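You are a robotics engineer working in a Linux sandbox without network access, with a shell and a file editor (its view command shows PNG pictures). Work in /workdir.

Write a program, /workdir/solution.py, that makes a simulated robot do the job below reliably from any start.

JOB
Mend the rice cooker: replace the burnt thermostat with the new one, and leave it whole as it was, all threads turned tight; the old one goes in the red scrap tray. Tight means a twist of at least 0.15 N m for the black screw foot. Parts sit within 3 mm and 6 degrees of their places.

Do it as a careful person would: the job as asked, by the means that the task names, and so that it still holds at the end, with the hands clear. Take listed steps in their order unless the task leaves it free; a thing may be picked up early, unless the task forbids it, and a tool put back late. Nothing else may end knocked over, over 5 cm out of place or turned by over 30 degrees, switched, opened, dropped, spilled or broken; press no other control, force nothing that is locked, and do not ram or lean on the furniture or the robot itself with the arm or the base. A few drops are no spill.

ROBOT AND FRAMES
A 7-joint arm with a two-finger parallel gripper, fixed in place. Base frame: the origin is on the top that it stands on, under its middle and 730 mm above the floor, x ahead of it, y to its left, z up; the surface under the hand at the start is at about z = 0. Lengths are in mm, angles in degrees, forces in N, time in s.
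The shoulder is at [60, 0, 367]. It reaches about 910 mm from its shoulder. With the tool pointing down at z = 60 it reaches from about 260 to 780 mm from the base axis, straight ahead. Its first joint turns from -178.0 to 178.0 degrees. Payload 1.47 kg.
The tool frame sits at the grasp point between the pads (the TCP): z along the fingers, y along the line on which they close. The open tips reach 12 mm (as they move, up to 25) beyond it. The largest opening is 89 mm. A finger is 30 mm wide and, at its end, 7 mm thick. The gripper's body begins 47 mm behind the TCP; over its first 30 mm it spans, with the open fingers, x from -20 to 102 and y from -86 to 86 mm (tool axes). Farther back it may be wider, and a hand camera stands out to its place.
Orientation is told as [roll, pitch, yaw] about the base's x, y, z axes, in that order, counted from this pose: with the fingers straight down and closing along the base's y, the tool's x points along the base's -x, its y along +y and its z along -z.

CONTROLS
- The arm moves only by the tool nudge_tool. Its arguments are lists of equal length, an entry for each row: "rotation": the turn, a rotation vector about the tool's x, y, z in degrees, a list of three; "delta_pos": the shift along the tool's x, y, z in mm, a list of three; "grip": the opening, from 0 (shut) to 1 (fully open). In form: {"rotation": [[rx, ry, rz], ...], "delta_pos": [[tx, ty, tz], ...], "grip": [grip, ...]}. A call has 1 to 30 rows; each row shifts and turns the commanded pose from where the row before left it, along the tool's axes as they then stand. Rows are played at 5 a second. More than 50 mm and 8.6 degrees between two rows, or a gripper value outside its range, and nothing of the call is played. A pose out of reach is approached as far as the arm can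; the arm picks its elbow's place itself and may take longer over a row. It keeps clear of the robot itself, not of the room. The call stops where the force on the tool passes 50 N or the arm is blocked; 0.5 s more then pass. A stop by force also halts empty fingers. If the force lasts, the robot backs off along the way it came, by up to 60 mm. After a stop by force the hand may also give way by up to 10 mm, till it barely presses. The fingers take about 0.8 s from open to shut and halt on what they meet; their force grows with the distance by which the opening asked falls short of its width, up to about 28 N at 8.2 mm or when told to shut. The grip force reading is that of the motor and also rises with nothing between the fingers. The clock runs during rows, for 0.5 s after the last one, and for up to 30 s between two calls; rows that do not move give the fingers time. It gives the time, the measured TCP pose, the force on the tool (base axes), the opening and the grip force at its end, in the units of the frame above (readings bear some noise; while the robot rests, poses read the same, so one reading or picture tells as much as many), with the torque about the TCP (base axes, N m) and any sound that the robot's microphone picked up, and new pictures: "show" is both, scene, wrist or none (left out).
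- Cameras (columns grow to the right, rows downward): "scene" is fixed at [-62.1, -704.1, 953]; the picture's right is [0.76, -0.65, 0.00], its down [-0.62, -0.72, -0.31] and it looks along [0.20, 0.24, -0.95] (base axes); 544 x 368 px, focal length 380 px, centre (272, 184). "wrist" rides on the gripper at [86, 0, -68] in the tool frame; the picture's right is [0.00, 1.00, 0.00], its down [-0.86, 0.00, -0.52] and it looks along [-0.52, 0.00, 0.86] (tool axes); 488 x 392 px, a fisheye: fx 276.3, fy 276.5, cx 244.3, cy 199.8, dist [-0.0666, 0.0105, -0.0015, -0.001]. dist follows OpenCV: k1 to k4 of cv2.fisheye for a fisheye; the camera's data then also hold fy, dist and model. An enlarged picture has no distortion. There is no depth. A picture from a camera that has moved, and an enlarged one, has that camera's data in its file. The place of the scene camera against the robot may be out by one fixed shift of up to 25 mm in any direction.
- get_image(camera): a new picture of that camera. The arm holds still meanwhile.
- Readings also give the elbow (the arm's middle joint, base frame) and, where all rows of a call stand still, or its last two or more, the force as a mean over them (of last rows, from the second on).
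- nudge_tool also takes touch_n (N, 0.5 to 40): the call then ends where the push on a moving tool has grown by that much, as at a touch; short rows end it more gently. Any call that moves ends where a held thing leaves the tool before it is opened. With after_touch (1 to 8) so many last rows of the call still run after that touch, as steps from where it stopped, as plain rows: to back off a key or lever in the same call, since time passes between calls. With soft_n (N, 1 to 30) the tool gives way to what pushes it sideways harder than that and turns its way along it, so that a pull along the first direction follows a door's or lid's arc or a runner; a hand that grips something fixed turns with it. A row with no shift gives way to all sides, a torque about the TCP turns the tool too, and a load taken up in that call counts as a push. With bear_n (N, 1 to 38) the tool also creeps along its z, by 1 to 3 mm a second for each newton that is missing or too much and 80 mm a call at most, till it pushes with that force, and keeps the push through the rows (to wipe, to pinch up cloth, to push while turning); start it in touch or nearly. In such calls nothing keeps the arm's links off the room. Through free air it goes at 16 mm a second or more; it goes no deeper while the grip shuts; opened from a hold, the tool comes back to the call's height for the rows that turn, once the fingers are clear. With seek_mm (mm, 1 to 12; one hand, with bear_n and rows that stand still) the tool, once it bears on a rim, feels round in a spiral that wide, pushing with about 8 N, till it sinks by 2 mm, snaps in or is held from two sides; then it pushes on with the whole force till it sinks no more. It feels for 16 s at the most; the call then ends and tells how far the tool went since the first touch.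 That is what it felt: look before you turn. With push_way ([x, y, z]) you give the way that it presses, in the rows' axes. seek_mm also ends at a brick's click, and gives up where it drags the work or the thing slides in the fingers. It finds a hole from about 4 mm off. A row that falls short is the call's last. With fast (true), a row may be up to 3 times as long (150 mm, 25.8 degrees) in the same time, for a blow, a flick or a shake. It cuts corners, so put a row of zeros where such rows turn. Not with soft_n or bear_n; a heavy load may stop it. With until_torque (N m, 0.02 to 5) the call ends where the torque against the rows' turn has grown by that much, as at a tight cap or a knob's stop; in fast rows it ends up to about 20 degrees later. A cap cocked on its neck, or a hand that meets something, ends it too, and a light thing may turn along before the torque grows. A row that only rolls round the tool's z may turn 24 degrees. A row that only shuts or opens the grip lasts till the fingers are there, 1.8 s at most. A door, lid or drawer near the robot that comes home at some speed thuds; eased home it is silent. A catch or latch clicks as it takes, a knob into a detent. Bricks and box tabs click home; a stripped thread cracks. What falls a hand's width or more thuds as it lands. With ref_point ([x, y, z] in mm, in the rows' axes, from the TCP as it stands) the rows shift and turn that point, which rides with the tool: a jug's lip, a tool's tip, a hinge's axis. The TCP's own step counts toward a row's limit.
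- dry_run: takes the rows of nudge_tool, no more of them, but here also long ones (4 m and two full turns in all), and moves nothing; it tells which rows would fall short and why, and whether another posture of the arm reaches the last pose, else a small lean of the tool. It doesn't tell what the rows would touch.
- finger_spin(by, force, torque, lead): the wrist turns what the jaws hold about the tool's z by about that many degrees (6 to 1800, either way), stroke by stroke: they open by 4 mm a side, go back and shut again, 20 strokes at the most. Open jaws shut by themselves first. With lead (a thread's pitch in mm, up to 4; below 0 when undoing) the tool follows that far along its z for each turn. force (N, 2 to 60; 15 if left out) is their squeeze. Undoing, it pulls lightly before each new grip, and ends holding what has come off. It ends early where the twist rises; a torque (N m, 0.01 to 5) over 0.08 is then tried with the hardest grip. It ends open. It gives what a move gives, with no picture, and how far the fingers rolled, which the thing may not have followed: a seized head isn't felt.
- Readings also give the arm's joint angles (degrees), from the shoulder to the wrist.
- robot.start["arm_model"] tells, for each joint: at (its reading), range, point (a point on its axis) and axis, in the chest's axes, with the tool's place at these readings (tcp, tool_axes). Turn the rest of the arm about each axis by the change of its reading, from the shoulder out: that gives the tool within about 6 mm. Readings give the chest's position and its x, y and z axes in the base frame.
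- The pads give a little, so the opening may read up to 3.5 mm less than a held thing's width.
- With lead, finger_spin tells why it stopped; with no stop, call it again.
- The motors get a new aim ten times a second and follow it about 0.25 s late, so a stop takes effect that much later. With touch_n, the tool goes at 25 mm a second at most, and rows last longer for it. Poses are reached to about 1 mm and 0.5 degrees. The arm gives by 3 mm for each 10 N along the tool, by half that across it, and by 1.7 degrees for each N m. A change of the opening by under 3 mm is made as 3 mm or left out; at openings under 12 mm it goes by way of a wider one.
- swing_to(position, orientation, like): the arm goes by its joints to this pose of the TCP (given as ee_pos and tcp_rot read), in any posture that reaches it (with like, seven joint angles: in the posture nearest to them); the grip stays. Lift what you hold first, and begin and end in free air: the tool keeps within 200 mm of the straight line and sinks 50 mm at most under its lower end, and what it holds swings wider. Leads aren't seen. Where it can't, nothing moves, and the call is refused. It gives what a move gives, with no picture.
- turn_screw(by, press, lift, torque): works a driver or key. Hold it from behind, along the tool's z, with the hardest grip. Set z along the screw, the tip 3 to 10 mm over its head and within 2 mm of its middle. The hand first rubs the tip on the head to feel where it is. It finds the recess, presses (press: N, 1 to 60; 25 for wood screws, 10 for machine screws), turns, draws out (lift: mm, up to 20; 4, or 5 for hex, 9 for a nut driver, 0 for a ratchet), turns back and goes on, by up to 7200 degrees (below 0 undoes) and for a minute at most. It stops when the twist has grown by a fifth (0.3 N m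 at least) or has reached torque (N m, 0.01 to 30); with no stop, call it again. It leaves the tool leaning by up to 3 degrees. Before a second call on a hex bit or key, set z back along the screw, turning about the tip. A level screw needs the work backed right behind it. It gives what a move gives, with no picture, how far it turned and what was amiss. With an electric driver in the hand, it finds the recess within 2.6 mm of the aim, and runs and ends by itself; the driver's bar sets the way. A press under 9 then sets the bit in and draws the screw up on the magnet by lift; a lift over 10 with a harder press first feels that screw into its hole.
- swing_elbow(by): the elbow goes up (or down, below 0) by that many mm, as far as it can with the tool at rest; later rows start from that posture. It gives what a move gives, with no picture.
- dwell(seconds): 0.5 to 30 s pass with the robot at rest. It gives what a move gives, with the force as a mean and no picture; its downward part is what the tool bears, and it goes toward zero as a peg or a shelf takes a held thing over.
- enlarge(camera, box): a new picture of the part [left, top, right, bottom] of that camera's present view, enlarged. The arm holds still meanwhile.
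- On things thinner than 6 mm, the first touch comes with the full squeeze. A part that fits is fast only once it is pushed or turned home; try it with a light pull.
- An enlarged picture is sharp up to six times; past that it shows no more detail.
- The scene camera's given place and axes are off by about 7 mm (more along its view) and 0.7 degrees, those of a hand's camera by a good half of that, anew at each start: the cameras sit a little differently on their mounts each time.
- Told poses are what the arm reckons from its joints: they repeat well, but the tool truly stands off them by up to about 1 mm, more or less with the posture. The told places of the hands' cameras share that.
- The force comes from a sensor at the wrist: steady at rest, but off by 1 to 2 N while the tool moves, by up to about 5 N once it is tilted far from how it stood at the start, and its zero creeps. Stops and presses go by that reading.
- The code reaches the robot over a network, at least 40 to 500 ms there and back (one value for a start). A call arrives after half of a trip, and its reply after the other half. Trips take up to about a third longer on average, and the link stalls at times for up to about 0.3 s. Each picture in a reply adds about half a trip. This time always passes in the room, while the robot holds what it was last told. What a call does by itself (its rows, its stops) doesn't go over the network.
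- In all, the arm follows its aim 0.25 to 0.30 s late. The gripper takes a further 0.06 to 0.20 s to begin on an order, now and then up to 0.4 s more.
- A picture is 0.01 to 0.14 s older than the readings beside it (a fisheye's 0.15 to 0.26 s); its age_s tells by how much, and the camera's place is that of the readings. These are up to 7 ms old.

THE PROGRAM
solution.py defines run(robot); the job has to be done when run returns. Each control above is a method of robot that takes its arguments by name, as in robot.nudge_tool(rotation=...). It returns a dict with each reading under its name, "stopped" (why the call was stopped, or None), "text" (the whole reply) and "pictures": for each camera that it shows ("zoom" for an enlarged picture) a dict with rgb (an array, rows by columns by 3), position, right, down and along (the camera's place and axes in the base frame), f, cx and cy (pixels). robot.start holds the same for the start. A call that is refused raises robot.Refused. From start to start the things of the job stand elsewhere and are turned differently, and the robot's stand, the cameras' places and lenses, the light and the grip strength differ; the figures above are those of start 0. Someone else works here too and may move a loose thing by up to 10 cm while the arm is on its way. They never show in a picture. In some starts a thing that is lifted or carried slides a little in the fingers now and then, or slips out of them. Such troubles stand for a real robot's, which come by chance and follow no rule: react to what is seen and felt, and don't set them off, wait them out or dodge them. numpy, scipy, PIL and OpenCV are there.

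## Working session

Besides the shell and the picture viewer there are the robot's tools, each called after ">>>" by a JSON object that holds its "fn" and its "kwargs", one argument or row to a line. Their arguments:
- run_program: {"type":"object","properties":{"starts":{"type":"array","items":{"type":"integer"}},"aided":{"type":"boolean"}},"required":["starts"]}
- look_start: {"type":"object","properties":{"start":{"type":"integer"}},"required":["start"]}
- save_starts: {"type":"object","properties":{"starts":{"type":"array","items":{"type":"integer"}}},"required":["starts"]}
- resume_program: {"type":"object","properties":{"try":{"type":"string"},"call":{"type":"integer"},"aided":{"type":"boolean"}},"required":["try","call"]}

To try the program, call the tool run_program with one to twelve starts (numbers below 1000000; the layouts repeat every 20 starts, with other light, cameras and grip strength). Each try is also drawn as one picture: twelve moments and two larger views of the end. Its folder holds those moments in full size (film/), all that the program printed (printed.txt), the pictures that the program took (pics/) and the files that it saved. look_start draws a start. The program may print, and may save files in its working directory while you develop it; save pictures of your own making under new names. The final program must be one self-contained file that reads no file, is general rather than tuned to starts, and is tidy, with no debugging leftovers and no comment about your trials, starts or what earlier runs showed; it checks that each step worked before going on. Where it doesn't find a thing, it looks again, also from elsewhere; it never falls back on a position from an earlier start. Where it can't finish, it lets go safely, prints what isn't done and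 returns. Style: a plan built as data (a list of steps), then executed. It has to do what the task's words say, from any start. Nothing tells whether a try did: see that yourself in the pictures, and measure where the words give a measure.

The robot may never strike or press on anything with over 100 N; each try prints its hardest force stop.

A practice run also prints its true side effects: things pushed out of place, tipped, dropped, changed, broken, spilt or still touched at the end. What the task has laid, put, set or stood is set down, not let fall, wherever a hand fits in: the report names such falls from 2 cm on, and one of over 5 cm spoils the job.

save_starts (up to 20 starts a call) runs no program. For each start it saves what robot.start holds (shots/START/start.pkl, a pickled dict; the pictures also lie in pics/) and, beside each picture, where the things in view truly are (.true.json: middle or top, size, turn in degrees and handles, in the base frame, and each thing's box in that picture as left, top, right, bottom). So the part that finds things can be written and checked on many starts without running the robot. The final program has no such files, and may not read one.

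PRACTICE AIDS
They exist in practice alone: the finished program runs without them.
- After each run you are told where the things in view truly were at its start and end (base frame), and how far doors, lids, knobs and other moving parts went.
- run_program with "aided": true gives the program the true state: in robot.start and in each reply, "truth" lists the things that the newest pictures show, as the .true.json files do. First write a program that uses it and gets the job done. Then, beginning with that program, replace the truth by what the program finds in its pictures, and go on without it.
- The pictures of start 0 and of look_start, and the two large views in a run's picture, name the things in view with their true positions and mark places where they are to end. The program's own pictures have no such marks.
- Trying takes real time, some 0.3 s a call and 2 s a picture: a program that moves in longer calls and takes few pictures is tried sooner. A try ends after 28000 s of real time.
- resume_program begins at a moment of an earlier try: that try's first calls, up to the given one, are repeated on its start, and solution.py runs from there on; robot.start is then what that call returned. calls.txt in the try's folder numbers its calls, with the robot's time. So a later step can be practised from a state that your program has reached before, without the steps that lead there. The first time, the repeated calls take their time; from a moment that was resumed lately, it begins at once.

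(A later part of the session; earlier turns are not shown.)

```bash
cd /workdir; ls; ls dev; wc -l src/*; cat dev/build.sh; ls runs | tail -20
```

```text
dev
pics
runs
shots
solution.py
src
start0
b_over.py
base.py
build.sh
cal.py
check.py
debug.py
drops.py
e1.py
e2.py
f.sh
fallen.py
holes.py
lg.py
lib.py
m2.py
m3.py
maps.py
mont.py
pic.py
resume.py
resume_many.py
stress.py
stress_shell.py
sub.py
sv.py
t_cooker.py
x_drop.py
x_post.py
x_seek.py
   74 src/00_head.py
  164 src/10_view.py
  212 src/20_fit.py
  244 src/25_shapes.py
  295 src/30_arm.py
   56 src/40_bench.py
  827 src/50_job.py
 1872 total
#!/bin/bash
cd /workdir
cat src/*.py "$@" > solution.py
python -c "import ast;ast.parse(open('solution.py').read())" && wc -l solution.py
047_start301
047_start302
047_start303
047_start304
047_start305
047_start306
047_start307
047_start308
047_start309
047_start310
047_start311
048_start312
048_start313
048_start314
048_start315
049_start312
049_start313
049_start314
049_start315
050_start312
```

```bash
cd /workdir; cat src/00_head.py src/10_view.py src/20_fit.py
```

```text
"""Replaces the burnt thermostat of an upturned rice cooker. Lengths are in mm, angles in degrees, forces in N.

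The hand camera is first calibrated on the vent slots of the base shell. Every part is then found by fitting its
edges to a fresh picture, set down by touch, and looked at again before the next step of PLAN begins.
"""
import contextlib
import itertools
import math
from collections import namedtuple
from dataclasses import dataclass, replace

import cv2
import numpy as np
from scipy import ndimage
from scipy.optimize import least_squares
from scipy.spatial.transform import Rotation

PLAN = [
    ("survey", "bench"),
    ("take_off", "foot 1"),
    ("take_off", "foot 2"),
    ("take_off", "foot 3"),
    ("take_off", "shell"),
    ("take_off", "bridge"),
    ("take_off", "spring"),
    ("scrap", "burnt thermostat"),
    ("put_in", "new thermostat"),
    ("put_in", "spring"),
    ("clip_on", "bridge"),
    ("put_in", "shell"),
    ("screw_on", "foot 1"),
    ("screw_on", "foot 2"),
    ("screw_on", "foot 3"),
    ("scrap", "burnt thermostat"),
]
ATTEMPTS = 7

# The robot.
SHOULDER = np.array([60.0, 0.0, 367.0])
ARM_LENGTH = 632.0      # shoulder to wrist, short of a full stretch
WRIST_OFFSET = 76.0     # from the wrist's bend to the tool's axis
WRIST_TO_TCP = 247.0
NEAREST = 215.0         # least distance of the TCP from the first joint's axis
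STRETCHED = 540.0       # a distance from that axis at which the elbow swings freely
STAND_HALF_WIDTH = 170.0
ROLL_RANGE = 155.0
STROKE_END = 143.0      # wrist roll at either end of a screwing stroke
FULL_OPENING = 88.7
PAD_DEPTH = 18.0        # how far past the TCP the pads bear on a part
NARROW_GAP = 6.0        # how much wider than a part the fingers open where room is short
FISHEYE_RADIUS = 262
GLARE = 240             # pixel value from which colours wash out
STIFFNESS = 3.3         # N for each mm that the arm gives along the tool
TRAVEL_HEIGHT = 180.0
SWING_HEIGHT = 260.0
SURVEY_HEIGHT = 330.0
GRASP_TILTS = (0, 12, 18, 24, 30, 36, 42, -15, -28)
BACKWARD_TILT = -30.0   # as far as the hand can lean at the table with its camera beneath

# The cooker, upside down in its cradle, and the tray.
CRADLE_PLATE = 6.0
CLAMP_TOP = 30.0
THERMOSTAT_SEAT = 64.0
HEATER_PLATE = 72.0
SPRING_SEAT = 86.0
BRIDGE_SEAT = 99.0
SHELL_SEAT = 89.0
FOOT_SEAT = 112.0
STUD_CIRCLE = 60.0
CLEAR_OF_COOKER = 150.0
THREAD_PITCH = 1.0
SEATING_PLAY = 1.8
TIGHT = 0.27            # N m
TRAY_FLOOR = 4.0
# ---------------------------------------------------------------- geometry


def turn(axis, degrees):
    return Rotation.from_euler(axis, degrees, degrees=True).as_matrix()


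def heading(degrees):
    return np.array([math.cos(math.radians(degrees)), math.sin(math.radians(degrees)), 0.0])


def wrap(angle, period=360.0):
    return (angle + period / 2) % period - period / 2


def at(xy, z):
    return np.array([xy[0], xy[1], z], float)


def apart(a, b):
    return math.hypot(a[0] - b[0], a[1] - b[1])


def distances(points, xy):
    """How far each point is from that place, seen from above."""
    return np.linalg.norm(points[..., :2] - xy[:2], axis=-1)


def sample(image, uv):
    """Bilinear look-up at an array of pixel places."""
    flat = np.clip(uv.reshape(-1, 2), -1e4, 1e4).astype(np.float32)
    count = len(flat)
    flat = np.concatenate([flat, np.zeros((-count % 1024, 2), np.float32)]).reshape(-1, 1024, 2)
    out = cv2.remap(image, flat, None, cv2.INTER_LINEAR, borderMode=cv2.BORDER_REPLICATE)
    return out.reshape(flat.shape[0] * 1024, -1)[:count].reshape(uv.shape[:-1] + image.shape[2:])


class Lens:
    """A camera at one place: maps base-frame points to pixels."""

    def __init__(self, data, size, mount=None):
        self.told_place = np.array(data["position"], float)
        self.told_axes = np.array([data["right"], data["down"], data["along"]], float).T
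        self.focal = np.array([data["f"], data.get("fy", data["f"])])
        self.centre = np.array([data["cx"], data["cy"]]) - 0.5
        self.dist = data.get("dist") if data.get("model") == "fisheye" else None
        self.size = np.array(size)
        self.remount(np.zeros(6) if mount is None else mount)

    def remount(self, mount):
        """Corrects the told pose by a shift (mm) and a turn (degrees) in the camera's axes."""
        self.place = self.told_place + self.told_axes @ mount[:3]
        self.axes = self.told_axes @ Rotation.from_rotvec(mount[3:], degrees=True).as_matrix()

    def project(self, points):
        q = (points - self.place) @ self.axes
        if self.dist is None:
            scale = 1 / np.maximum(q[..., 2], 1e-3)
        else:
            off = np.maximum(np.hypot(q[..., 0], q[..., 1]), 1e-9)
            angle = np.minimum(np.arctan2(off, q[..., 2]), 1.5)
            scale = angle * np.polyval([*self.dist[::-1], 1], angle ** 2) / off
        return q[..., :2] * scale[..., None] * self.focal + self.centre

    def inside(self, uv, rim=2):
        ok = np.all((uv > rim) & (uv < self.size - 1 - rim), axis=-1)
        if self.dist is not None:
            ok &= np.linalg.norm(uv - self.centre, axis=-1) < FISHEYE_RADIUS
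        return ok

    def pixels_per_mm(self, point):
        return self.focal[0] / np.linalg.norm(point - self.place)


class View(Lens):
    """A picture with its camera; `blind` is where the hand covers it."""

    def __init__(self, picture, mount=None, hand=()):
        self.rgb = np.asarray(picture["rgb"], np.float32)[..., :3]
        super().__init__(picture, self.rgb.shape[1::-1], mount)
        self.blind = np.zeros(self.rgb.shape[:2], np.uint8)
        for corners in hand:
            outline = cv2.convexHull(np.clip(self.project(corners), -4000, 4000).astype(np.int32))
            cv2.fillConvexPoly(self.blind, outline, 255)
        self.smooth = cv2.GaussianBlur(self.rgb, (0, 0), 1.0)
        self.tone = np.sqrt(self.smooth + 4)
        self.grain = 3 * float(np.median(np.sqrt((np.diff(self.tone, axis=1) ** 2).mean(-1)))) + 0.01

    def slack(self, point):
        """How many pixels an edge may lie off its shape."""
        return max(0.8, 0.3 * self.pixels_per_mm(point))

    def sees(self, uv):
        return self.inside(uv) & (sample(self.blind, uv) == 0)

    def flatten(self, grid):
        """The colours of a grid of base-frame points, and which of them are in sight."""
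        uv = self.project(grid)
        return sample(self.smooth, uv), self.sees(uv)

    def ripple(self, points, spread):
        """How much fine texture, such as a spring's coils, there is within that spread of each point."""
        scale, grey = self.pixels_per_mm(points.reshape(-1, 3).mean(0)), self.tone.mean(-1)
        fine = np.minimum(np.abs(grey - cv2.GaussianBlur(grey, (0, 0), 0.8 * scale)), 0.4)
        return sample(cv2.GaussianBlur(fine, (0, 0), spread * scale), self.project(points))

    def slits(self, points, spread):
        """How many thin dark marks on a plain pale ground there are within that spread of each point."""
        scale, grey = self.pixels_per_mm(points.reshape(-1, 3).mean(0)), self.rgb.mean(-1)
        thin, broad = (np.ones((2 * round(half * scale) + 1,) * 2) for half in (3, 7))
        ground = cv2.morphologyEx(grey, cv2.MORPH_CLOSE, thin)
        marks = (grey < 0.8 * ground) * (cv2.erode(ground, broad) > 0.85 * cv2.dilate(ground, broad)) * ground ** 2
        return sample(cv2.GaussianBlur(marks, (0, 0), spread * scale), self.project(points))


def plane(centre, half, step, z):
    """A level grid of points, indexed [x, y]."""
    line = np.arange(-half, half + step / 2, step)
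    x, y = np.meshgrid(centre[0] + line, centre[1] + line, indexing="ij")
    return np.dstack([x, y, np.full_like(x, z, float)])


def peaks(score, count, spacing):
    """Indices of the highest well-separated local maxima."""
    top = score == ndimage.maximum_filter(score, size=2 * int(spacing) + 1)
    found = np.argwhere(top & (score > 0))
    return [tuple(i) for i in found[np.argsort(-score[tuple(found.T)])[:count]]]


def cooker_guesses(view):
    """Places where a picture shows a pale disc with three dark feet: (match, place, yaw), best first."""
    step = 4.0
    grid = plane((0, 0), 900, step, FOOT_SEAT + 8)
    colour, seen = view.flatten(grid)
    grey = np.where(seen, np.sqrt(colour[..., :2].mean(-1)), 8).astype(np.float32)
    patch = plane((0, 0), 84, step, 0)
    disc = (np.linalg.norm(patch, axis=-1) < 82).astype(np.float32)
    count = disc.sum()
    mean = cv2.filter2D(grey, -1, disc) / count
    spread = np.sqrt(np.maximum(cv2.filter2D(grey * grey, -1, disc) / count - mean ** 2, 0)) + 0.3
    matches = []
    for yaw in range(0, 120, 6):
        feet = np.min([np.linalg.norm(patch - STUD_CIRCLE * heading(yaw + k), axis=-1) for k in (0, 120, 240)], 0)
        mask = np.clip((feet - 14) / step + 0.5, 0, 1)
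        mask = (mask - mask[disc > 0].mean()) / mask[disc > 0].std() * disc
        matches.append(cv2.filter2D(grey, -1, mask.astype(np.float32)) / count / spread)
    best = np.max(matches, 0) * seen * (mean > np.percentile(grey[seen], 40))
    return [(best[i], grid[i][:2], 6.0 * np.argmax([m[i] for m in matches])) for i in peaks(best, 3, 20)]


def bare_table(view):
    """The pixels that show bare table: the largest plain stretch, and others like it."""
    level = np.log(cv2.GaussianBlur(view.rgb, (0, 0), 1.3) + 12)
    slope = np.sqrt(sum(np.gradient(level, axis=axis) ** 2 for axis in (0, 1)).mean(-1))
    pixels = np.dstack(np.indices(slope.shape)[::-1]).astype(float)
    plain = (slope < 0.016) & view.inside(pixels) & (view.blind == 0) & (view.smooth.mean(-1) > 35)
    plain = cv2.morphologyEx(plain.astype(np.uint8), cv2.MORPH_OPEN, np.ones((5, 5), np.uint8))
    count, labels, stats, _ = cv2.connectedComponentsWithStats(plain, connectivity=4)
    if count < 2:
        return plain
    large = [k for k in 1 + np.argsort(-stats[1:, cv2.CC_STAT_AREA]) if stats[k, cv2.CC_STAT_AREA] > 2500]
    tones = [np.median(level[labels == k], axis=0) for k in large]
    alike = [k for k, tone in zip(large, tones) if np.ptp(tone - tones[0]) < 0.06 and (tone - tones[0]).mean() > -0.5]
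    return cv2.dilate(np.isin(labels, alike).astype(np.uint8), np.ones((3, 3), np.uint8))


# ---------------------------------------------------------------- fitting shapes to pictures


class Pose:
    """A place with axes."""

    def __init__(self, place, axes=np.eye(3)):
        self.place, self.axes = np.array(place, float), axes

    def __matmul__(self, other):
        return Pose(self.carry(other.place), self.axes @ other.axes)

    def carry(self, points):
        return self.place + np.asarray(points, float) @ self.axes.T

    def inverse(self):
        return Pose(-self.place @ self.axes, self.axes.T)

    def moved(self, by):
        return Pose(self.place + by, self.axes)

    def turned(self, yaw):
        return Pose(self.place, self.axes @ turn("z", yaw))

    @property
    def yaw(self):
        return math.degrees(math.atan2(self.axes[1, 0], self.axes[0, 0]))

    @property
    def lean(self):
        return math.degrees(math.acos(min(1.0, self.axes[2, 2])))


def upright(xy, z, yaw=0.0):
    return Pose(at(xy, z), turn("z", yaw))


def ring(radius, z, sign=0, centre=(0, 0), count=40):
    """Edge rows (point, direction, sign); sign 1 says that the inside is the darker."""
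    angle = np.arange(count) * 2 * math.pi / count
    cos, sin, one = np.cos(angle), np.sin(angle), np.ones(count)
    x, y = centre[0] + radius * cos, centre[1] + radius * sin
    return np.column_stack([x, y, z * one, -sin, cos, 0 * one, sign * one])


def line(start, end, sign=0, spacing=3.0):
    start, end = np.array(start, float), np.array(end, float)
    run, length = end - start, np.linalg.norm(end - start)
    count = max(1, round(length / spacing))
    return np.array([[*(start + (k + 0.5) / count * run), *run / length, sign] for k in range(count)])


def oblong(x0, x1, y0, y1, z, sign=0, yaw=0.0, spacing=3.0):
    points = np.array([[x0, y0, z], [x1, y0, z], [x1, y1, z], [x0, y1, z]]) @ turn("z", yaw).T
    return np.vstack([line(points[k - 1], points[k], sign, spacing) for k in range(4)])


class Shape:
    """A part's edges, with the upright drums (x, y, radius, low, high) and boxes that can hide them."""

    def __init__(self, edges, drums=(), boxes=(), flanks=(), frame=Pose((0, 0, 0))):
        self.edges, self.drums, self.boxes, self.flanks, self.frame = np.vstack(edges), drums, boxes, flanks, frame

    def tipped(self, axis, degrees, underside):
        """The same shape tipped about an axis, with the middle of its underside at that place."""
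        return Shape([self.edges], self.drums, self.boxes, self.flanks, Pose(underside, turn(axis, degrees)))

    def seen_from(self, eye):
        rows, eye = [self.edges], self.frame.inverse().carry(eye)
        for radius, low, high, sign in self.flanks:
            if math.hypot(*eye[:2]) > 1.5 * radius:
                toward = math.degrees(math.atan2(eye[1], eye[0]))
                aside = math.degrees(math.acos(radius / math.hypot(*eye[:2])))
                left, right = radius * heading(toward - aside), radius * heading(toward + aside)
                rows += [line(at(left, high), at(left, low), sign), line(at(right, low), at(right, high), sign)]
        rows = np.vstack(rows)
        ray = eye - rows[:, :3]
        ray /= np.linalg.norm(ray, axis=1, keepdims=True)
        probe = rows[:, None, :3] + ray[:, None] * np.geomspace(1, 40, 14)[:, None]
        hidden = np.zeros(probe.shape[:2], bool)
        for x, y, radius, low, high in self.drums:
            hidden |= (distances(probe, (x, y)) < radius) & (low < probe[..., 2]) & (probe[..., 2] < high)
        for low, high in self.boxes:
            hidden |= np.all((probe > low) & (probe < high), axis=-1)
        rows = rows[~hidden.any(1)]
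        return np.column_stack([self.frame.carry(rows[:, :3]), rows[:, 3:6] @ self.frame.axes.T, rows[:, 6]])


def trace(rows, pose, view):
    """Where edges fall in a picture, and their normals there (toward the brighter side)."""
    uv = view.project(pose.carry(rows[:, :3]))
    along = view.project(pose.carry(rows[:, :3] + 0.1 * rows[:, 3:6])) - uv
    along /= np.linalg.norm(along, axis=1, keepdims=True) + 1e-9
    return uv, np.column_stack([-along[:, 1], along[:, 0]])


def nearest_edges(shape, pose, view, reach):
    """Matches the shape's edges with the picture's, up to `reach` mm away."""
    rows = shape.seen_from(pose.inverse().carry(view.place))
    uv, normal = trace(rows, pose, view)
    span = max(2.5, reach * view.pixels_per_mm(pose.place))
    offsets = np.arange(-math.ceil(span) - 1, math.ceil(span) + 1.1, 0.5)
    across = uv[:, None] + offsets[:, None] * normal[:, None]
    keep = view.sees(across).all(1)
    rows, uv, normal, across = rows[keep], uv[keep], normal[keep], across[keep]
    if not len(rows):
        return rows[:, :3], uv, normal, np.zeros(0)
    side = 1.5 * normal[:, None, ::-1] * [1, -1]
    profile = sum(sample(view.tone, across + k * side) for k in (-1, 0, 1)) / 3
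    slope = profile[:, 2:] - profile[:, :-2]
    steep = np.sqrt((slope ** 2).mean(-1)) * (rows[:, 6:7] * slope.sum(-1) >= 0)
    crest = (steep[:, 1:-1] >= steep[:, :-2]) & (steep[:, 1:-1] > steep[:, 2:])
    merit = crest * np.sqrt(steep[:, 1:-1]) * np.exp(-(offsets[2:-2] / span) ** 2)
    best, each = merit.argmax(1), np.arange(len(rows))
    before, top, after = (steep[each, best + k] for k in range(3))
    offset = offsets[best + 2] + np.clip(0.25 * (after - before) / (2 * top - before - after + 1e-6), -0.5, 0.5)
    weight = crest[each, best] * top ** 2 / (top ** 2 + view.grain ** 2)
    return rows[:, :3], uv + offset[:, None] * normal, normal, weight


def fit(shape, pose, views, freedom, reaches=(3, 2, 1, 0.6), frame=np.eye(3)):
    """Refines a pose; `freedom` is the likely error of its shift and turn along the frame's axes.

    Returns the pose and the share of its edges that the pictures bear out.
    """
    freedom = np.array(freedom, float)
    free = freedom > 0

    def apply(x):
        change = np.zeros(6)
        change[free] = x * freedom[free]
        turned = Rotation.from_rotvec(frame @ change[3:], degrees=True).as_matrix()
        return Pose(pose.place + frame @ change[:3], turned @ pose.axes)

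    def gaps(x):
        trial = apply(x)
        return np.concatenate([((view.project(trial.carry(points)) - found) * normal).sum(1) / view.slack(trial.place)
                               for view, (points, found, normal, _) in zip(views, matches)])

    x = np.zeros(free.sum())
    for reach in reaches:
        matches = [nearest_edges(shape, apply(x), view, reach) for view in views]
        weights = np.concatenate([match[3] for match in matches])
        if len(weights) < 12:
            return pose, 0.0
        for width in (3 * reach, 2 * reach, 1.5 * reach, 1.5 * reach):
            gap = gaps(x)
            slopes = np.column_stack([(gaps(x + step) - gap) / 0.01 for step in 0.01 * np.eye(len(x))])
            trust = 0.5 * weights / (1 + (gap / max(1.0, width)) ** 2) ** 2
            x -= np.linalg.solve(slopes.T @ (trust[:, None] * slopes) + np.eye(len(x)), slopes.T @ (trust * gap) + x)
    share = float(np.mean(weights * (np.abs(gaps(x)) < 1.3)))
    return apply(x), share


def best_of(fits, default=None):
    """Of several (pose, share), the one that is best borne out."""
    return max(fits, key=lambda result: result[1], default=default)


def agreement(shape, view, grid, yaws, allowed):
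    """How much a picture's edges run like the shape's, for each yaw and each allowed place of a level grid."""
    step, scores = grid[1, 0, 0] - grid[0, 0, 0], np.zeros((len(yaws),) + grid.shape[:2])
    allowed = allowed & view.inside(view.project(grid), -60)
    if not allowed.any():
        return scores
    blur = max(1.0, 0.55 * step * view.pixels_per_mm(grid[allowed].mean(0)))
    down, right = np.gradient(cv2.GaussianBlur(np.sqrt(view.rgb + 4), (0, 0), blur) * blur, axis=(0, 1))
    xx, yy, xy = (right * right).mean(-1), (down * down).mean(-1), (right * down).mean(-1)
    field = np.dstack([xx - yy, 2 * xy]) / (xx + yy + 0.012)[..., None] * (view.blind == 0)[..., None]
    field = np.pad(field[1:-1, 1:-1], ((1, 1), (1, 1), (0, 0))).astype(np.float32)
    side = max(1, round(70 / step))
    for i, j in itertools.product(range(0, grid.shape[0], side), range(0, grid.shape[1], side)):
        tile = slice(i, i + side), slice(j, j + side)
        places = grid[tile][allowed[tile]]
        for score, yaw in zip(scores, yaws if len(places) else ()):
            pose = Pose(places.mean(0), turn("z", yaw))
            rows = shape.seen_from(pose.inverse().carry(view.place))
            rows = rows[::math.ceil(len(rows) / 110)]
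            nx, ny = trace(rows, pose, view)[1].T
            found = sample(field, view.project(places[:, None] + rows[:, :3] @ pose.axes.T))
            score[tile][allowed[tile]] = (found[..., 0] * (nx * nx - ny * ny) + found[..., 1] * 2 * nx * ny).mean(1)
    return scores


def search(shape, views, grid, yaws, likely=1.0, spacing=2, count=3):
    """The upright poses on a level grid that agree best with the pictures."""
    scores = sum(agreement(shape, view, grid, yaws, likely > 0) for view in views)
    found = peaks(scores.max(0) * likely, count, spacing)
    return [Pose(grid[i, j], turn("z", yaws[scores[:, i, j].argmax()])) for i, j in found]


def calibrate(shape, poses, views):
    """From the poses that the shell seemed to have in several views: the camera's mount, the shell's one pose, and
    how far the views still disagree. A roll of the camera looks just like a turn of the shell, so it stays as told.
    """
    points = shape.edges[::9, :3]
    seemed = [view.project(pose.carry(points)) for pose, view in zip(poses, views)]

    def unpack(x):
        return np.append(x[:5], 0), upright(x[5:7], SHELL_SEAT, x[7])

    def gaps(x):
        mount, pose = unpack(x)
        for view in views:
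            view.remount(mount)
        return np.concatenate([(view.project(pose.carry(points)) - uv).ravel() / view.pixels_per_mm(pose.place)
                               for view, uv in zip(views, seemed)])

    solved = least_squares(gaps, [0] * 5 + [*poses[0].place[:2], poses[0].yaw])
    return *unpack(solved.x), np.abs(solved.fun).max()
```

```bash
cd /workdir; cat src/25_shapes.py
```

```text
# ---------------------------------------------------------------- the parts

# How far a part may be from a guess: three shifts and three turns.
SLIDING = np.array([3, 3, 0, 0, 0, 4])
LOOSE = np.array([1.5, 1.5, 3, 3, 3, 3])
NESTED = np.array([0.9, 0.9, 1.5, 1.5, 1.5, 3])
ON_THREAD = np.array([0.4, 0.4, 3, 0, 0, 0])
SLANTING = np.array([3, 3, 6, 12, 12, 5])
IN_FINGERS = np.array([0.6, 0.6, 2, 0.7, 1.5, 2])
SURE = 0.75     # share of the vents' edges that has to fit before the shell's height can be trusted

STUDS = [STUD_CIRCLE * heading(k)[:2] for k in (0, 120, 240)]
CLAMPS = [(x, y) for x in (-72, 72) for y in (-69, 69)]

# Upright columns (x, y, radius, top) that cover the cooker in its cradle, and what rises from its shell and its plate.
CRADLE = ([(0, 0, 88, 112), (0, 0, 75, 131), (-76, 0, 34, 80)]
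          + [(x, y, 21, CLAMP_TOP) for x, y in CLAMPS]
          + [(x, y, 14, CRADLE_PLATE) for x in (-91, 91) for y in np.linspace(-82, 82, 9)]
          + [(x, y, 14, CRADLE_PLATE) for x in np.linspace(-68, 68, 7) for y in (-82, 82)])
ON_SHELL = [(0, 0, 21, 126)] + [(x, y, 14, 131) for x, y in STUDS]
ON_PLATE = ([(x, y, radius, top) for x, y in STUDS for radius, top in ((7.5, 109), (4, 122))]
            + [(0, y, radius, top) for y in (-36, 36) for radius, top in ((5.8, 99), (3, 107))]
            + [(*90 * heading(k)[:2], 7, 89) for k in range(0, 360, 5)])
STACK = [(0, 0, 20, 86), (0, 0, 12, 97)]

# Where a fallen part may lie off the table: round a place, on levels (height, radius), among columns.
Perch = namedtuple("Perch", "place levels uprights")
PLATE_LEVELS = [(THERMOSTAT_SEAT, 8)] + [(z, 80) for z in np.linspace(HEATER_PLATE, BRIDGE_SEAT, 4)]
BENCH_LEVELS = [(z, 110) for z in (6.5, 15, 23.5, 31)]

SLOTS = [oblong(34, 48, -1, 1, 23, 1, yaw, spacing=4.5) for yaw in range(0, 360, 15)]
KNOB = (0, 0, 20.5, 23, 37)
FEET = [(x, y, 13.2, 22, 39) for x, y in STUDS]
VENTS = Shape(SLOTS, drums=[KNOB] + [(x, y, 15.5, 22, 48) for x, y in STUDS])
CLOSED_SHELL = Shape(SLOTS + [ring(13.4, z, 1, stud, 24) for stud in STUDS for z in (23.3, 38.8)], drums=[KNOB] + FEET)
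STUD_TIP = Shape([ring(2.2, 10, count=24)], flanks=[(3, 1, 9, 0)])
OPEN_COOKER = Shape([ring(86.1, -1, count=60), ring(83, -1, count=60)] + [ring(7, 20.2, 0, stud, 20) for stud in STUDS],
                    drums=[(x, y, 3, 20, 33) for x, y in STUDS])


@dataclass(frozen=True, eq=False)
class Kind:
    """A sort of part in one way of resting. Its frame is level and lies under its middle, on what bears it."""
    shape: Shape
    radius: float
    height: float
    period: float = 0           # the turn after which it looks the same; 0 for a round one
    redness: tuple = (-9, 9)    # bounds on how much redder than the table it is ...
    patches: tuple = ((0, 0, 0),)   # ... at these points
    shiny: bool = False         # whether glare can wash that colour out
    width: float = 0            # across the fingers
    opening: float = 0
    grip_height: float = 0      # of the TCP
    entry: float = 0            # how far over its seat it first meets the cooker
    stop: float = 0             # how far over its seat it comes to rest before it is turned or pressed home
    window: float = 180         # how far from the bridge's line the hand may face inside the cooker
    share: float = 0.5          # of its edges that a picture has to bear out
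    doubt: float = 0            # how much better than the upright shape a picture has to bear this one out
    righting: float = 0         # if it is overturned: the hand's tilt at which it is let go to tip it up ...
    handle: float = 0           # ... and how far from its middle it is gripped for that
    nudge: float = 0            # if it stands on edge: how far a finger has to push it toward +y to fall upright

    @property
    def yaws(self):
        """The turns at which it has to be looked for."""
        step = math.degrees(2.5 / min(self.radius, 50))
        return np.arange(0, self.period or step, step)

    def could_have(self, colours, tint):
        """Which of these colours it may show in a picture whose table has that redness."""
        red = redness(colours) - tint
        return (self.redness[0] < red) & (red < self.redness[1]) | self.shiny & (colours[..., 0] > GLARE)


FOOT = Kind(Shape([ring(13.4, 0.4, 1), ring(13.4, 15.8), ring(10.5, 19)],
                  drums=[(0, 0, 13.2, 0, 15.8), (0, 0, 10.3, 0, 19)], flanks=[(13.4, 0, 16, 1)]),
            radius=14, height=19, width=27.5, opening=38, grip_height=27.5, entry=11, stop=6, share=0.66)
SHELL = Kind(Shape(SLOTS + [ring(3.75, 23, 0, stud, 20) for stud in STUDS], drums=[KNOB]),
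             radius=87, height=37, period=120, width=39.5, opening=56, grip_height=49, entry=13, share=0.6)
BRIDGE = Kind(Shape([oblong(-46, 46, -9, 9, 2), ring(3, 2, 0, (36, 0), 12), ring(3, 2, 0, (-36, 0), 12)]
                    + [line((-32 * k, -y * k, 9), (32 * k, -y * k, 9), y < 9) for y in (7.7, 9) for k in (-1, 1)],
                    boxes=[((-32, -9, 0), (32, -7.7, 9)), ((-32, 7.7, 0), (32, 9, 9))]),
              radius=47, height=9, period=180, patches=((0, 0, 2), (-20, 0, 2), (20, 0, 2)),
              redness=(0.3, 9), shiny=True, width=18.2, opening=32, grip_height=26, entry=8, stop=1, share=0.62)
SPRING = Kind(Shape([ring(11.6, 0.5), ring(10.4, 10.9)] + [ring(11.8, z) for z in (2.5, 4.3, 6.1, 7.9, 10.6)],
                    drums=[(0, 0, 11.4, 0, 10.2)], flanks=[(11.8, 1, 10.5, 0)]),
              radius=12.5, height=12, width=25, opening=38, grip_height=26.5, entry=6, window=21, share=0.55)
TABS = [oblong(15.5, 19, -2.5, 2.5, 22, 0, yaw, spacing=1.7) for yaw in range(0, 360, 90)]
NUB = [ring(9, 22, count=24), ring(7.5, 27, count=24)]
THERMOSTAT = Kind(Shape([ring(20, 20.8), ring(19, 22)] + NUB + TABS,
                        drums=[(0, 0, 19.8, 0, 20.8), (0, 0, 8.8, 22, 25.5)], flanks=[(20, 6, 21, 0)]),
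                  radius=20, height=27, period=90, patches=tuple(at(13 * heading(k), 22) for k in range(0, 360, 30)),
                  redness=(-9, 0.2), width=39.8, opening=51, grip_height=34, entry=7, window=21)
BURNT_THERMOSTAT = replace(THERMOSTAT, redness=(0.2, 9))
TRAY = Kind(Shape([line(a, b) for x, y, z in ((55, 42.5, 24), (55, 42.5, 1)) for a, b in
                   (((-45, -y, z), (45, -y, z)), ((-45, y, z), (45, y, z)),
                    ((-x, -32, z), (-x, 32, z)), ((x, -32, z), (x, 32, z)))],
                  boxes=[((-54.5, -42, 0), (54.5, 42, 23.5))]),
            radius=66, height=25, period=180, redness=(0.45, 9),
            patches=tuple((x, y, 20) for x in (-45, 0, 45) for y in (-32, 32)), share=0.4)


def overturned(kind, shape, **changes):
    redness = kind.redness if kind is BRIDGE else (-9, 9)
    return replace(kind, shape=shape, **{"redness": redness, "doubt": 0.1, **changes})


def lying(kind, shape, middle, **changes):
    """A round part on its side, with its top toward +x; `middle` is the height of its widest stretch."""
    return overturned(kind, shape.tipped("y", 90, (-middle, 0, kind.width / 2)), height=kind.width, period=360,
                      radius=math.hypot(kind.radius, middle), righting=55, **changes)


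def inverted(kind, shape, period=0, righting=55, handle=0):
    shape = shape.tipped("y", 180, (0, 0, kind.height))
    return overturned(kind, shape, period=period, righting=righting, handle=handle)


def leaning(kind, shape, axis, degrees):
    """A part that other things hold tipped about an axis."""
    tip = turn(axis, degrees)
    _, width, height = np.abs(tip) @ [kind.width, kind.width, kind.height]
    underside = [0, 0, height / 2] - tip[:, 2] * kind.height / 2
    return overturned(kind, shape.tipped(axis, degrees, underside), width=width, height=height, period=360, share=0.58,
                      patches=tuple((x, 0, height / 2) for x in (0, -15, 15)), grip_height=height / 2 + PAD_DEPTH)


FALLEN_FOOT = Shape([ring(13.4, 0), ring(13.4, 15.8), ring(10.5, 19), ring(4.2, 0, -1, count=24)],
                    drums=FOOT.shape.drums, flanks=FOOT.shape.flanks)
FALLEN_THERMOSTAT = Shape([ring(18.8, 0), ring(20, 1.2), ring(20, 20.8)] + NUB,
                          drums=[(0, 0, 18.6, 0, 22), (0, 0, 19.8, 1.2, 20.8), (0, 0, 7.3, 22, 27)],
                          flanks=[(20, 1, 21, 0)])
FALLEN_BRIDGE = Shape([oblong(-46, 46, -9, 9, 0), ring(3, 0, 0, (36, 0), 12), ring(3, 0, 0, (-36, 0), 12)]
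                      + [line((-32, y, 9), (32, y, 9)) for y in (-9, 9)]
                      + [line((x, y, 2), (x, y, 9)) for x in (-32, 32) for y in (-9, 9)]
                      + [line((x, y, 2), (1.44 * x, y, 2)) for x in (-32, 32) for y in (-9, 9)],
                      boxes=[((-46, -8.9, 0), (46, 8.9, 2)), *BRIDGE.shape.boxes])
OVERTURNED = {
    FOOT: [lying(FOOT, FALLEN_FOOT, 8), inverted(FOOT, FALLEN_FOOT)],
    SPRING: [lying(SPRING, SPRING.shape, 6, doubt=0.04, share=0.62)],
    BRIDGE: [inverted(BRIDGE, FALLEN_BRIDGE, period=180, righting=78, handle=24),
             overturned(BRIDGE, FALLEN_BRIDGE.tipped("x", 90, (0, 4.5, 9)), height=18, period=360, width=9,
                        grip_height=37, nudge=24)],
    THERMOSTAT: [lying(THERMOSTAT, FALLEN_THERMOSTAT, 11, share=0.53), inverted(THERMOSTAT, FALLEN_THERMOSTAT)]}
LEANING = {BRIDGE: [leaning(BRIDGE, FALLEN_BRIDGE, "x", degrees) for degrees in (35, 62, 118, 145)],
           THERMOSTAT: [leaning(THERMOSTAT, FALLEN_THERMOSTAT, "y", degrees) for degrees in (35, 120, 145)]}
OVERTURNED[BURNT_THERMOSTAT], LEANING[BURNT_THERMOSTAT] = OVERTURNED[THERMOSTAT], LEANING[THERMOSTAT]


class Part:
    """A thing, how and where it was last seen, and where it sits in the cooker's frame."""

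    def __init__(self, kind, seat=None):
        self.sort, self.kind, self.seat = kind, kind, seat
        self.pose = None

    @property
    def kinds(self):
        """The ways in which it can rest."""
        return [self.sort, *OVERTURNED.get(self.sort, ())]

    @property
    def on_bench(self):
        return self.pose is not None and self.pose.place[2] < TRAY_FLOOR + 1

    def columns(self):
        """Upright columns (x, y, radius, top) that cover it."""
        if self.kind is TRAY:
            rows = [(x, y, 2, 25) for x, y in oblong(-53.5, 53.5, -41, 41, 0, spacing=5)[:, :2]]
        elif self.sort is BRIDGE:
            rows = [(x, 0, 10, 9) for x in range(-40, 41, 10)]
        elif self.kind is SHELL:
            rows = [(0, 0, 87, 23), (0, 0, 20, 37)]
        else:
            rows = [(0, 0, self.kind.radius, self.kind.height)]
        return [(*self.pose.carry([x, y, 0])[:2], radius, self.pose.place[2] + top) for x, y, radius, top in rows]


def hole_contrast(pose, view):
    """How much darker than their surroundings a picture is where a loose shell's three holes should be."""
    tones = [sample(view.tone, view.project(pose.carry([at(stud, 23), *ring(6.5, 23, 0, stud, 8)[:, :3]]))).mean(-1)
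             for stud in STUDS]
    return sum(max(0, tone[1:].min() - tone[0]) for tone in tones)


def blocked(kind, pose, view):
    """Whether coils show where an upright spring would have its hole."""
    if kind is not SPRING:
        return False
    hole, coils = (view.ripple(pose.carry(ring(radius, 6)[:, :3]), 1).mean() for radius in (2, 11))
    return hole > coils


def right_way_round(cooker, views):
    """The shell looks the same three ways round; the cradle's four black clamps tell how the inside lies."""
    tops = np.vstack([ring(9, CLAMP_TOP - SHELL_SEAT, 0, clamp, 8)[:, :3] for clamp in CLAMPS])
    return min((cooker.turned(yaw) for yaw in (0, 120, 240)),
               key=lambda pose: sum(sample(view.tone, view.project(pose.carry(tops))).mean() for view in views))


def best_fit(kind, guess, spread, view):
    """The level pose near the guess that a picture best bears out, and the share of edges that it does."""
    def refine(start):
        return fit(kind.shape, start, [view], SLIDING * [1, 1, 1, 1, 1, kind.period > 0], (2, 1, 0.6))

    starts = search(kind.shape, [view], plane(guess.place, spread, 1.5, guess.place[2]), guess.yaw + kind.yaws)
    pose, share = best_of(map(refine, starts), (guess, 0))
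    if kind is SPRING:      # along the line of sight, one coil passes for the next
        sight_line = at(view.place - pose.place, 0) / max(1.0, apart(view.place, pose.place))
        pose, share = best_of(refine(pose.moved(k * sight_line)) for k in np.linspace(-6, 6, 17))
    if kind is SHELL:
        phases = [pose.turned(yaw) for yaw in range(0, 120, 15)]
        pose, share = refine(max(phases, key=lambda phase: hole_contrast(phase, view)))
    return upright(pose.place, pose.place[2], guess.yaw + wrap(pose.yaw - guess.yaw, kind.period or 1)), share


def fallen_fits(part, perch, views, tint):
    """Fits (kind, pose, share) on every level of a perch, in every way that the part can lie or lean."""
    coiled = part.sort is SPRING
    for kind, (height, radius) in itertools.product(part.kinds + LEANING.get(part.sort, []), perch.levels):
        grid = plane(perch.place, radius, 1 if coiled else 2, height)
        free = (distances(grid, perch.place) < radius) & (gap_to(grid, perch.uprights) > 0)
        if coiled:
            ripple = free * np.min([view.ripple(grid + [0, 0, kind.height / 2], 3.5) for view in views], 0)
            starts = search(kind.shape, views, grid, kind.yaws, ripple > 0.7 * ripple.max(), 1, 12)
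        else:
            starts = []
            for view in views:
                likely = free & kind.could_have(view.flatten(grid + kind.patches[0])[0], tint)
                starts += search(kind.shape, [view], grid, kind.yaws, likely, 3, 6)
        for start, freedom in itertools.product(starts, (SLIDING, SLANTING)):
            yield kind, *fit(kind.shape, start, views, freedom)


def vent_fits(place, spread, views):
    """Fits (pose, share) of the shell at any height and slant, tried where a picture shows the most slits."""
    for view, height, slant in itertools.product(views, (30, 65, 100, 135), (0, 15, 28, 39, 50)):
        grid, shape = plane(place, spread, 2, height), VENTS.tipped("y", slant, turn("y", slant) @ [0, 0, -23])
        slits = view.slits(grid, 32)
        for start in search(shape, [view], grid, np.arange(0, 360, 3), slits > 0.93 * slits.max(), count=1):
            pose, _ = fit(VENTS, start @ shape.frame, [view], 3 * SLANTING)
            yield fit(VENTS, pose, views, SLANTING)
```

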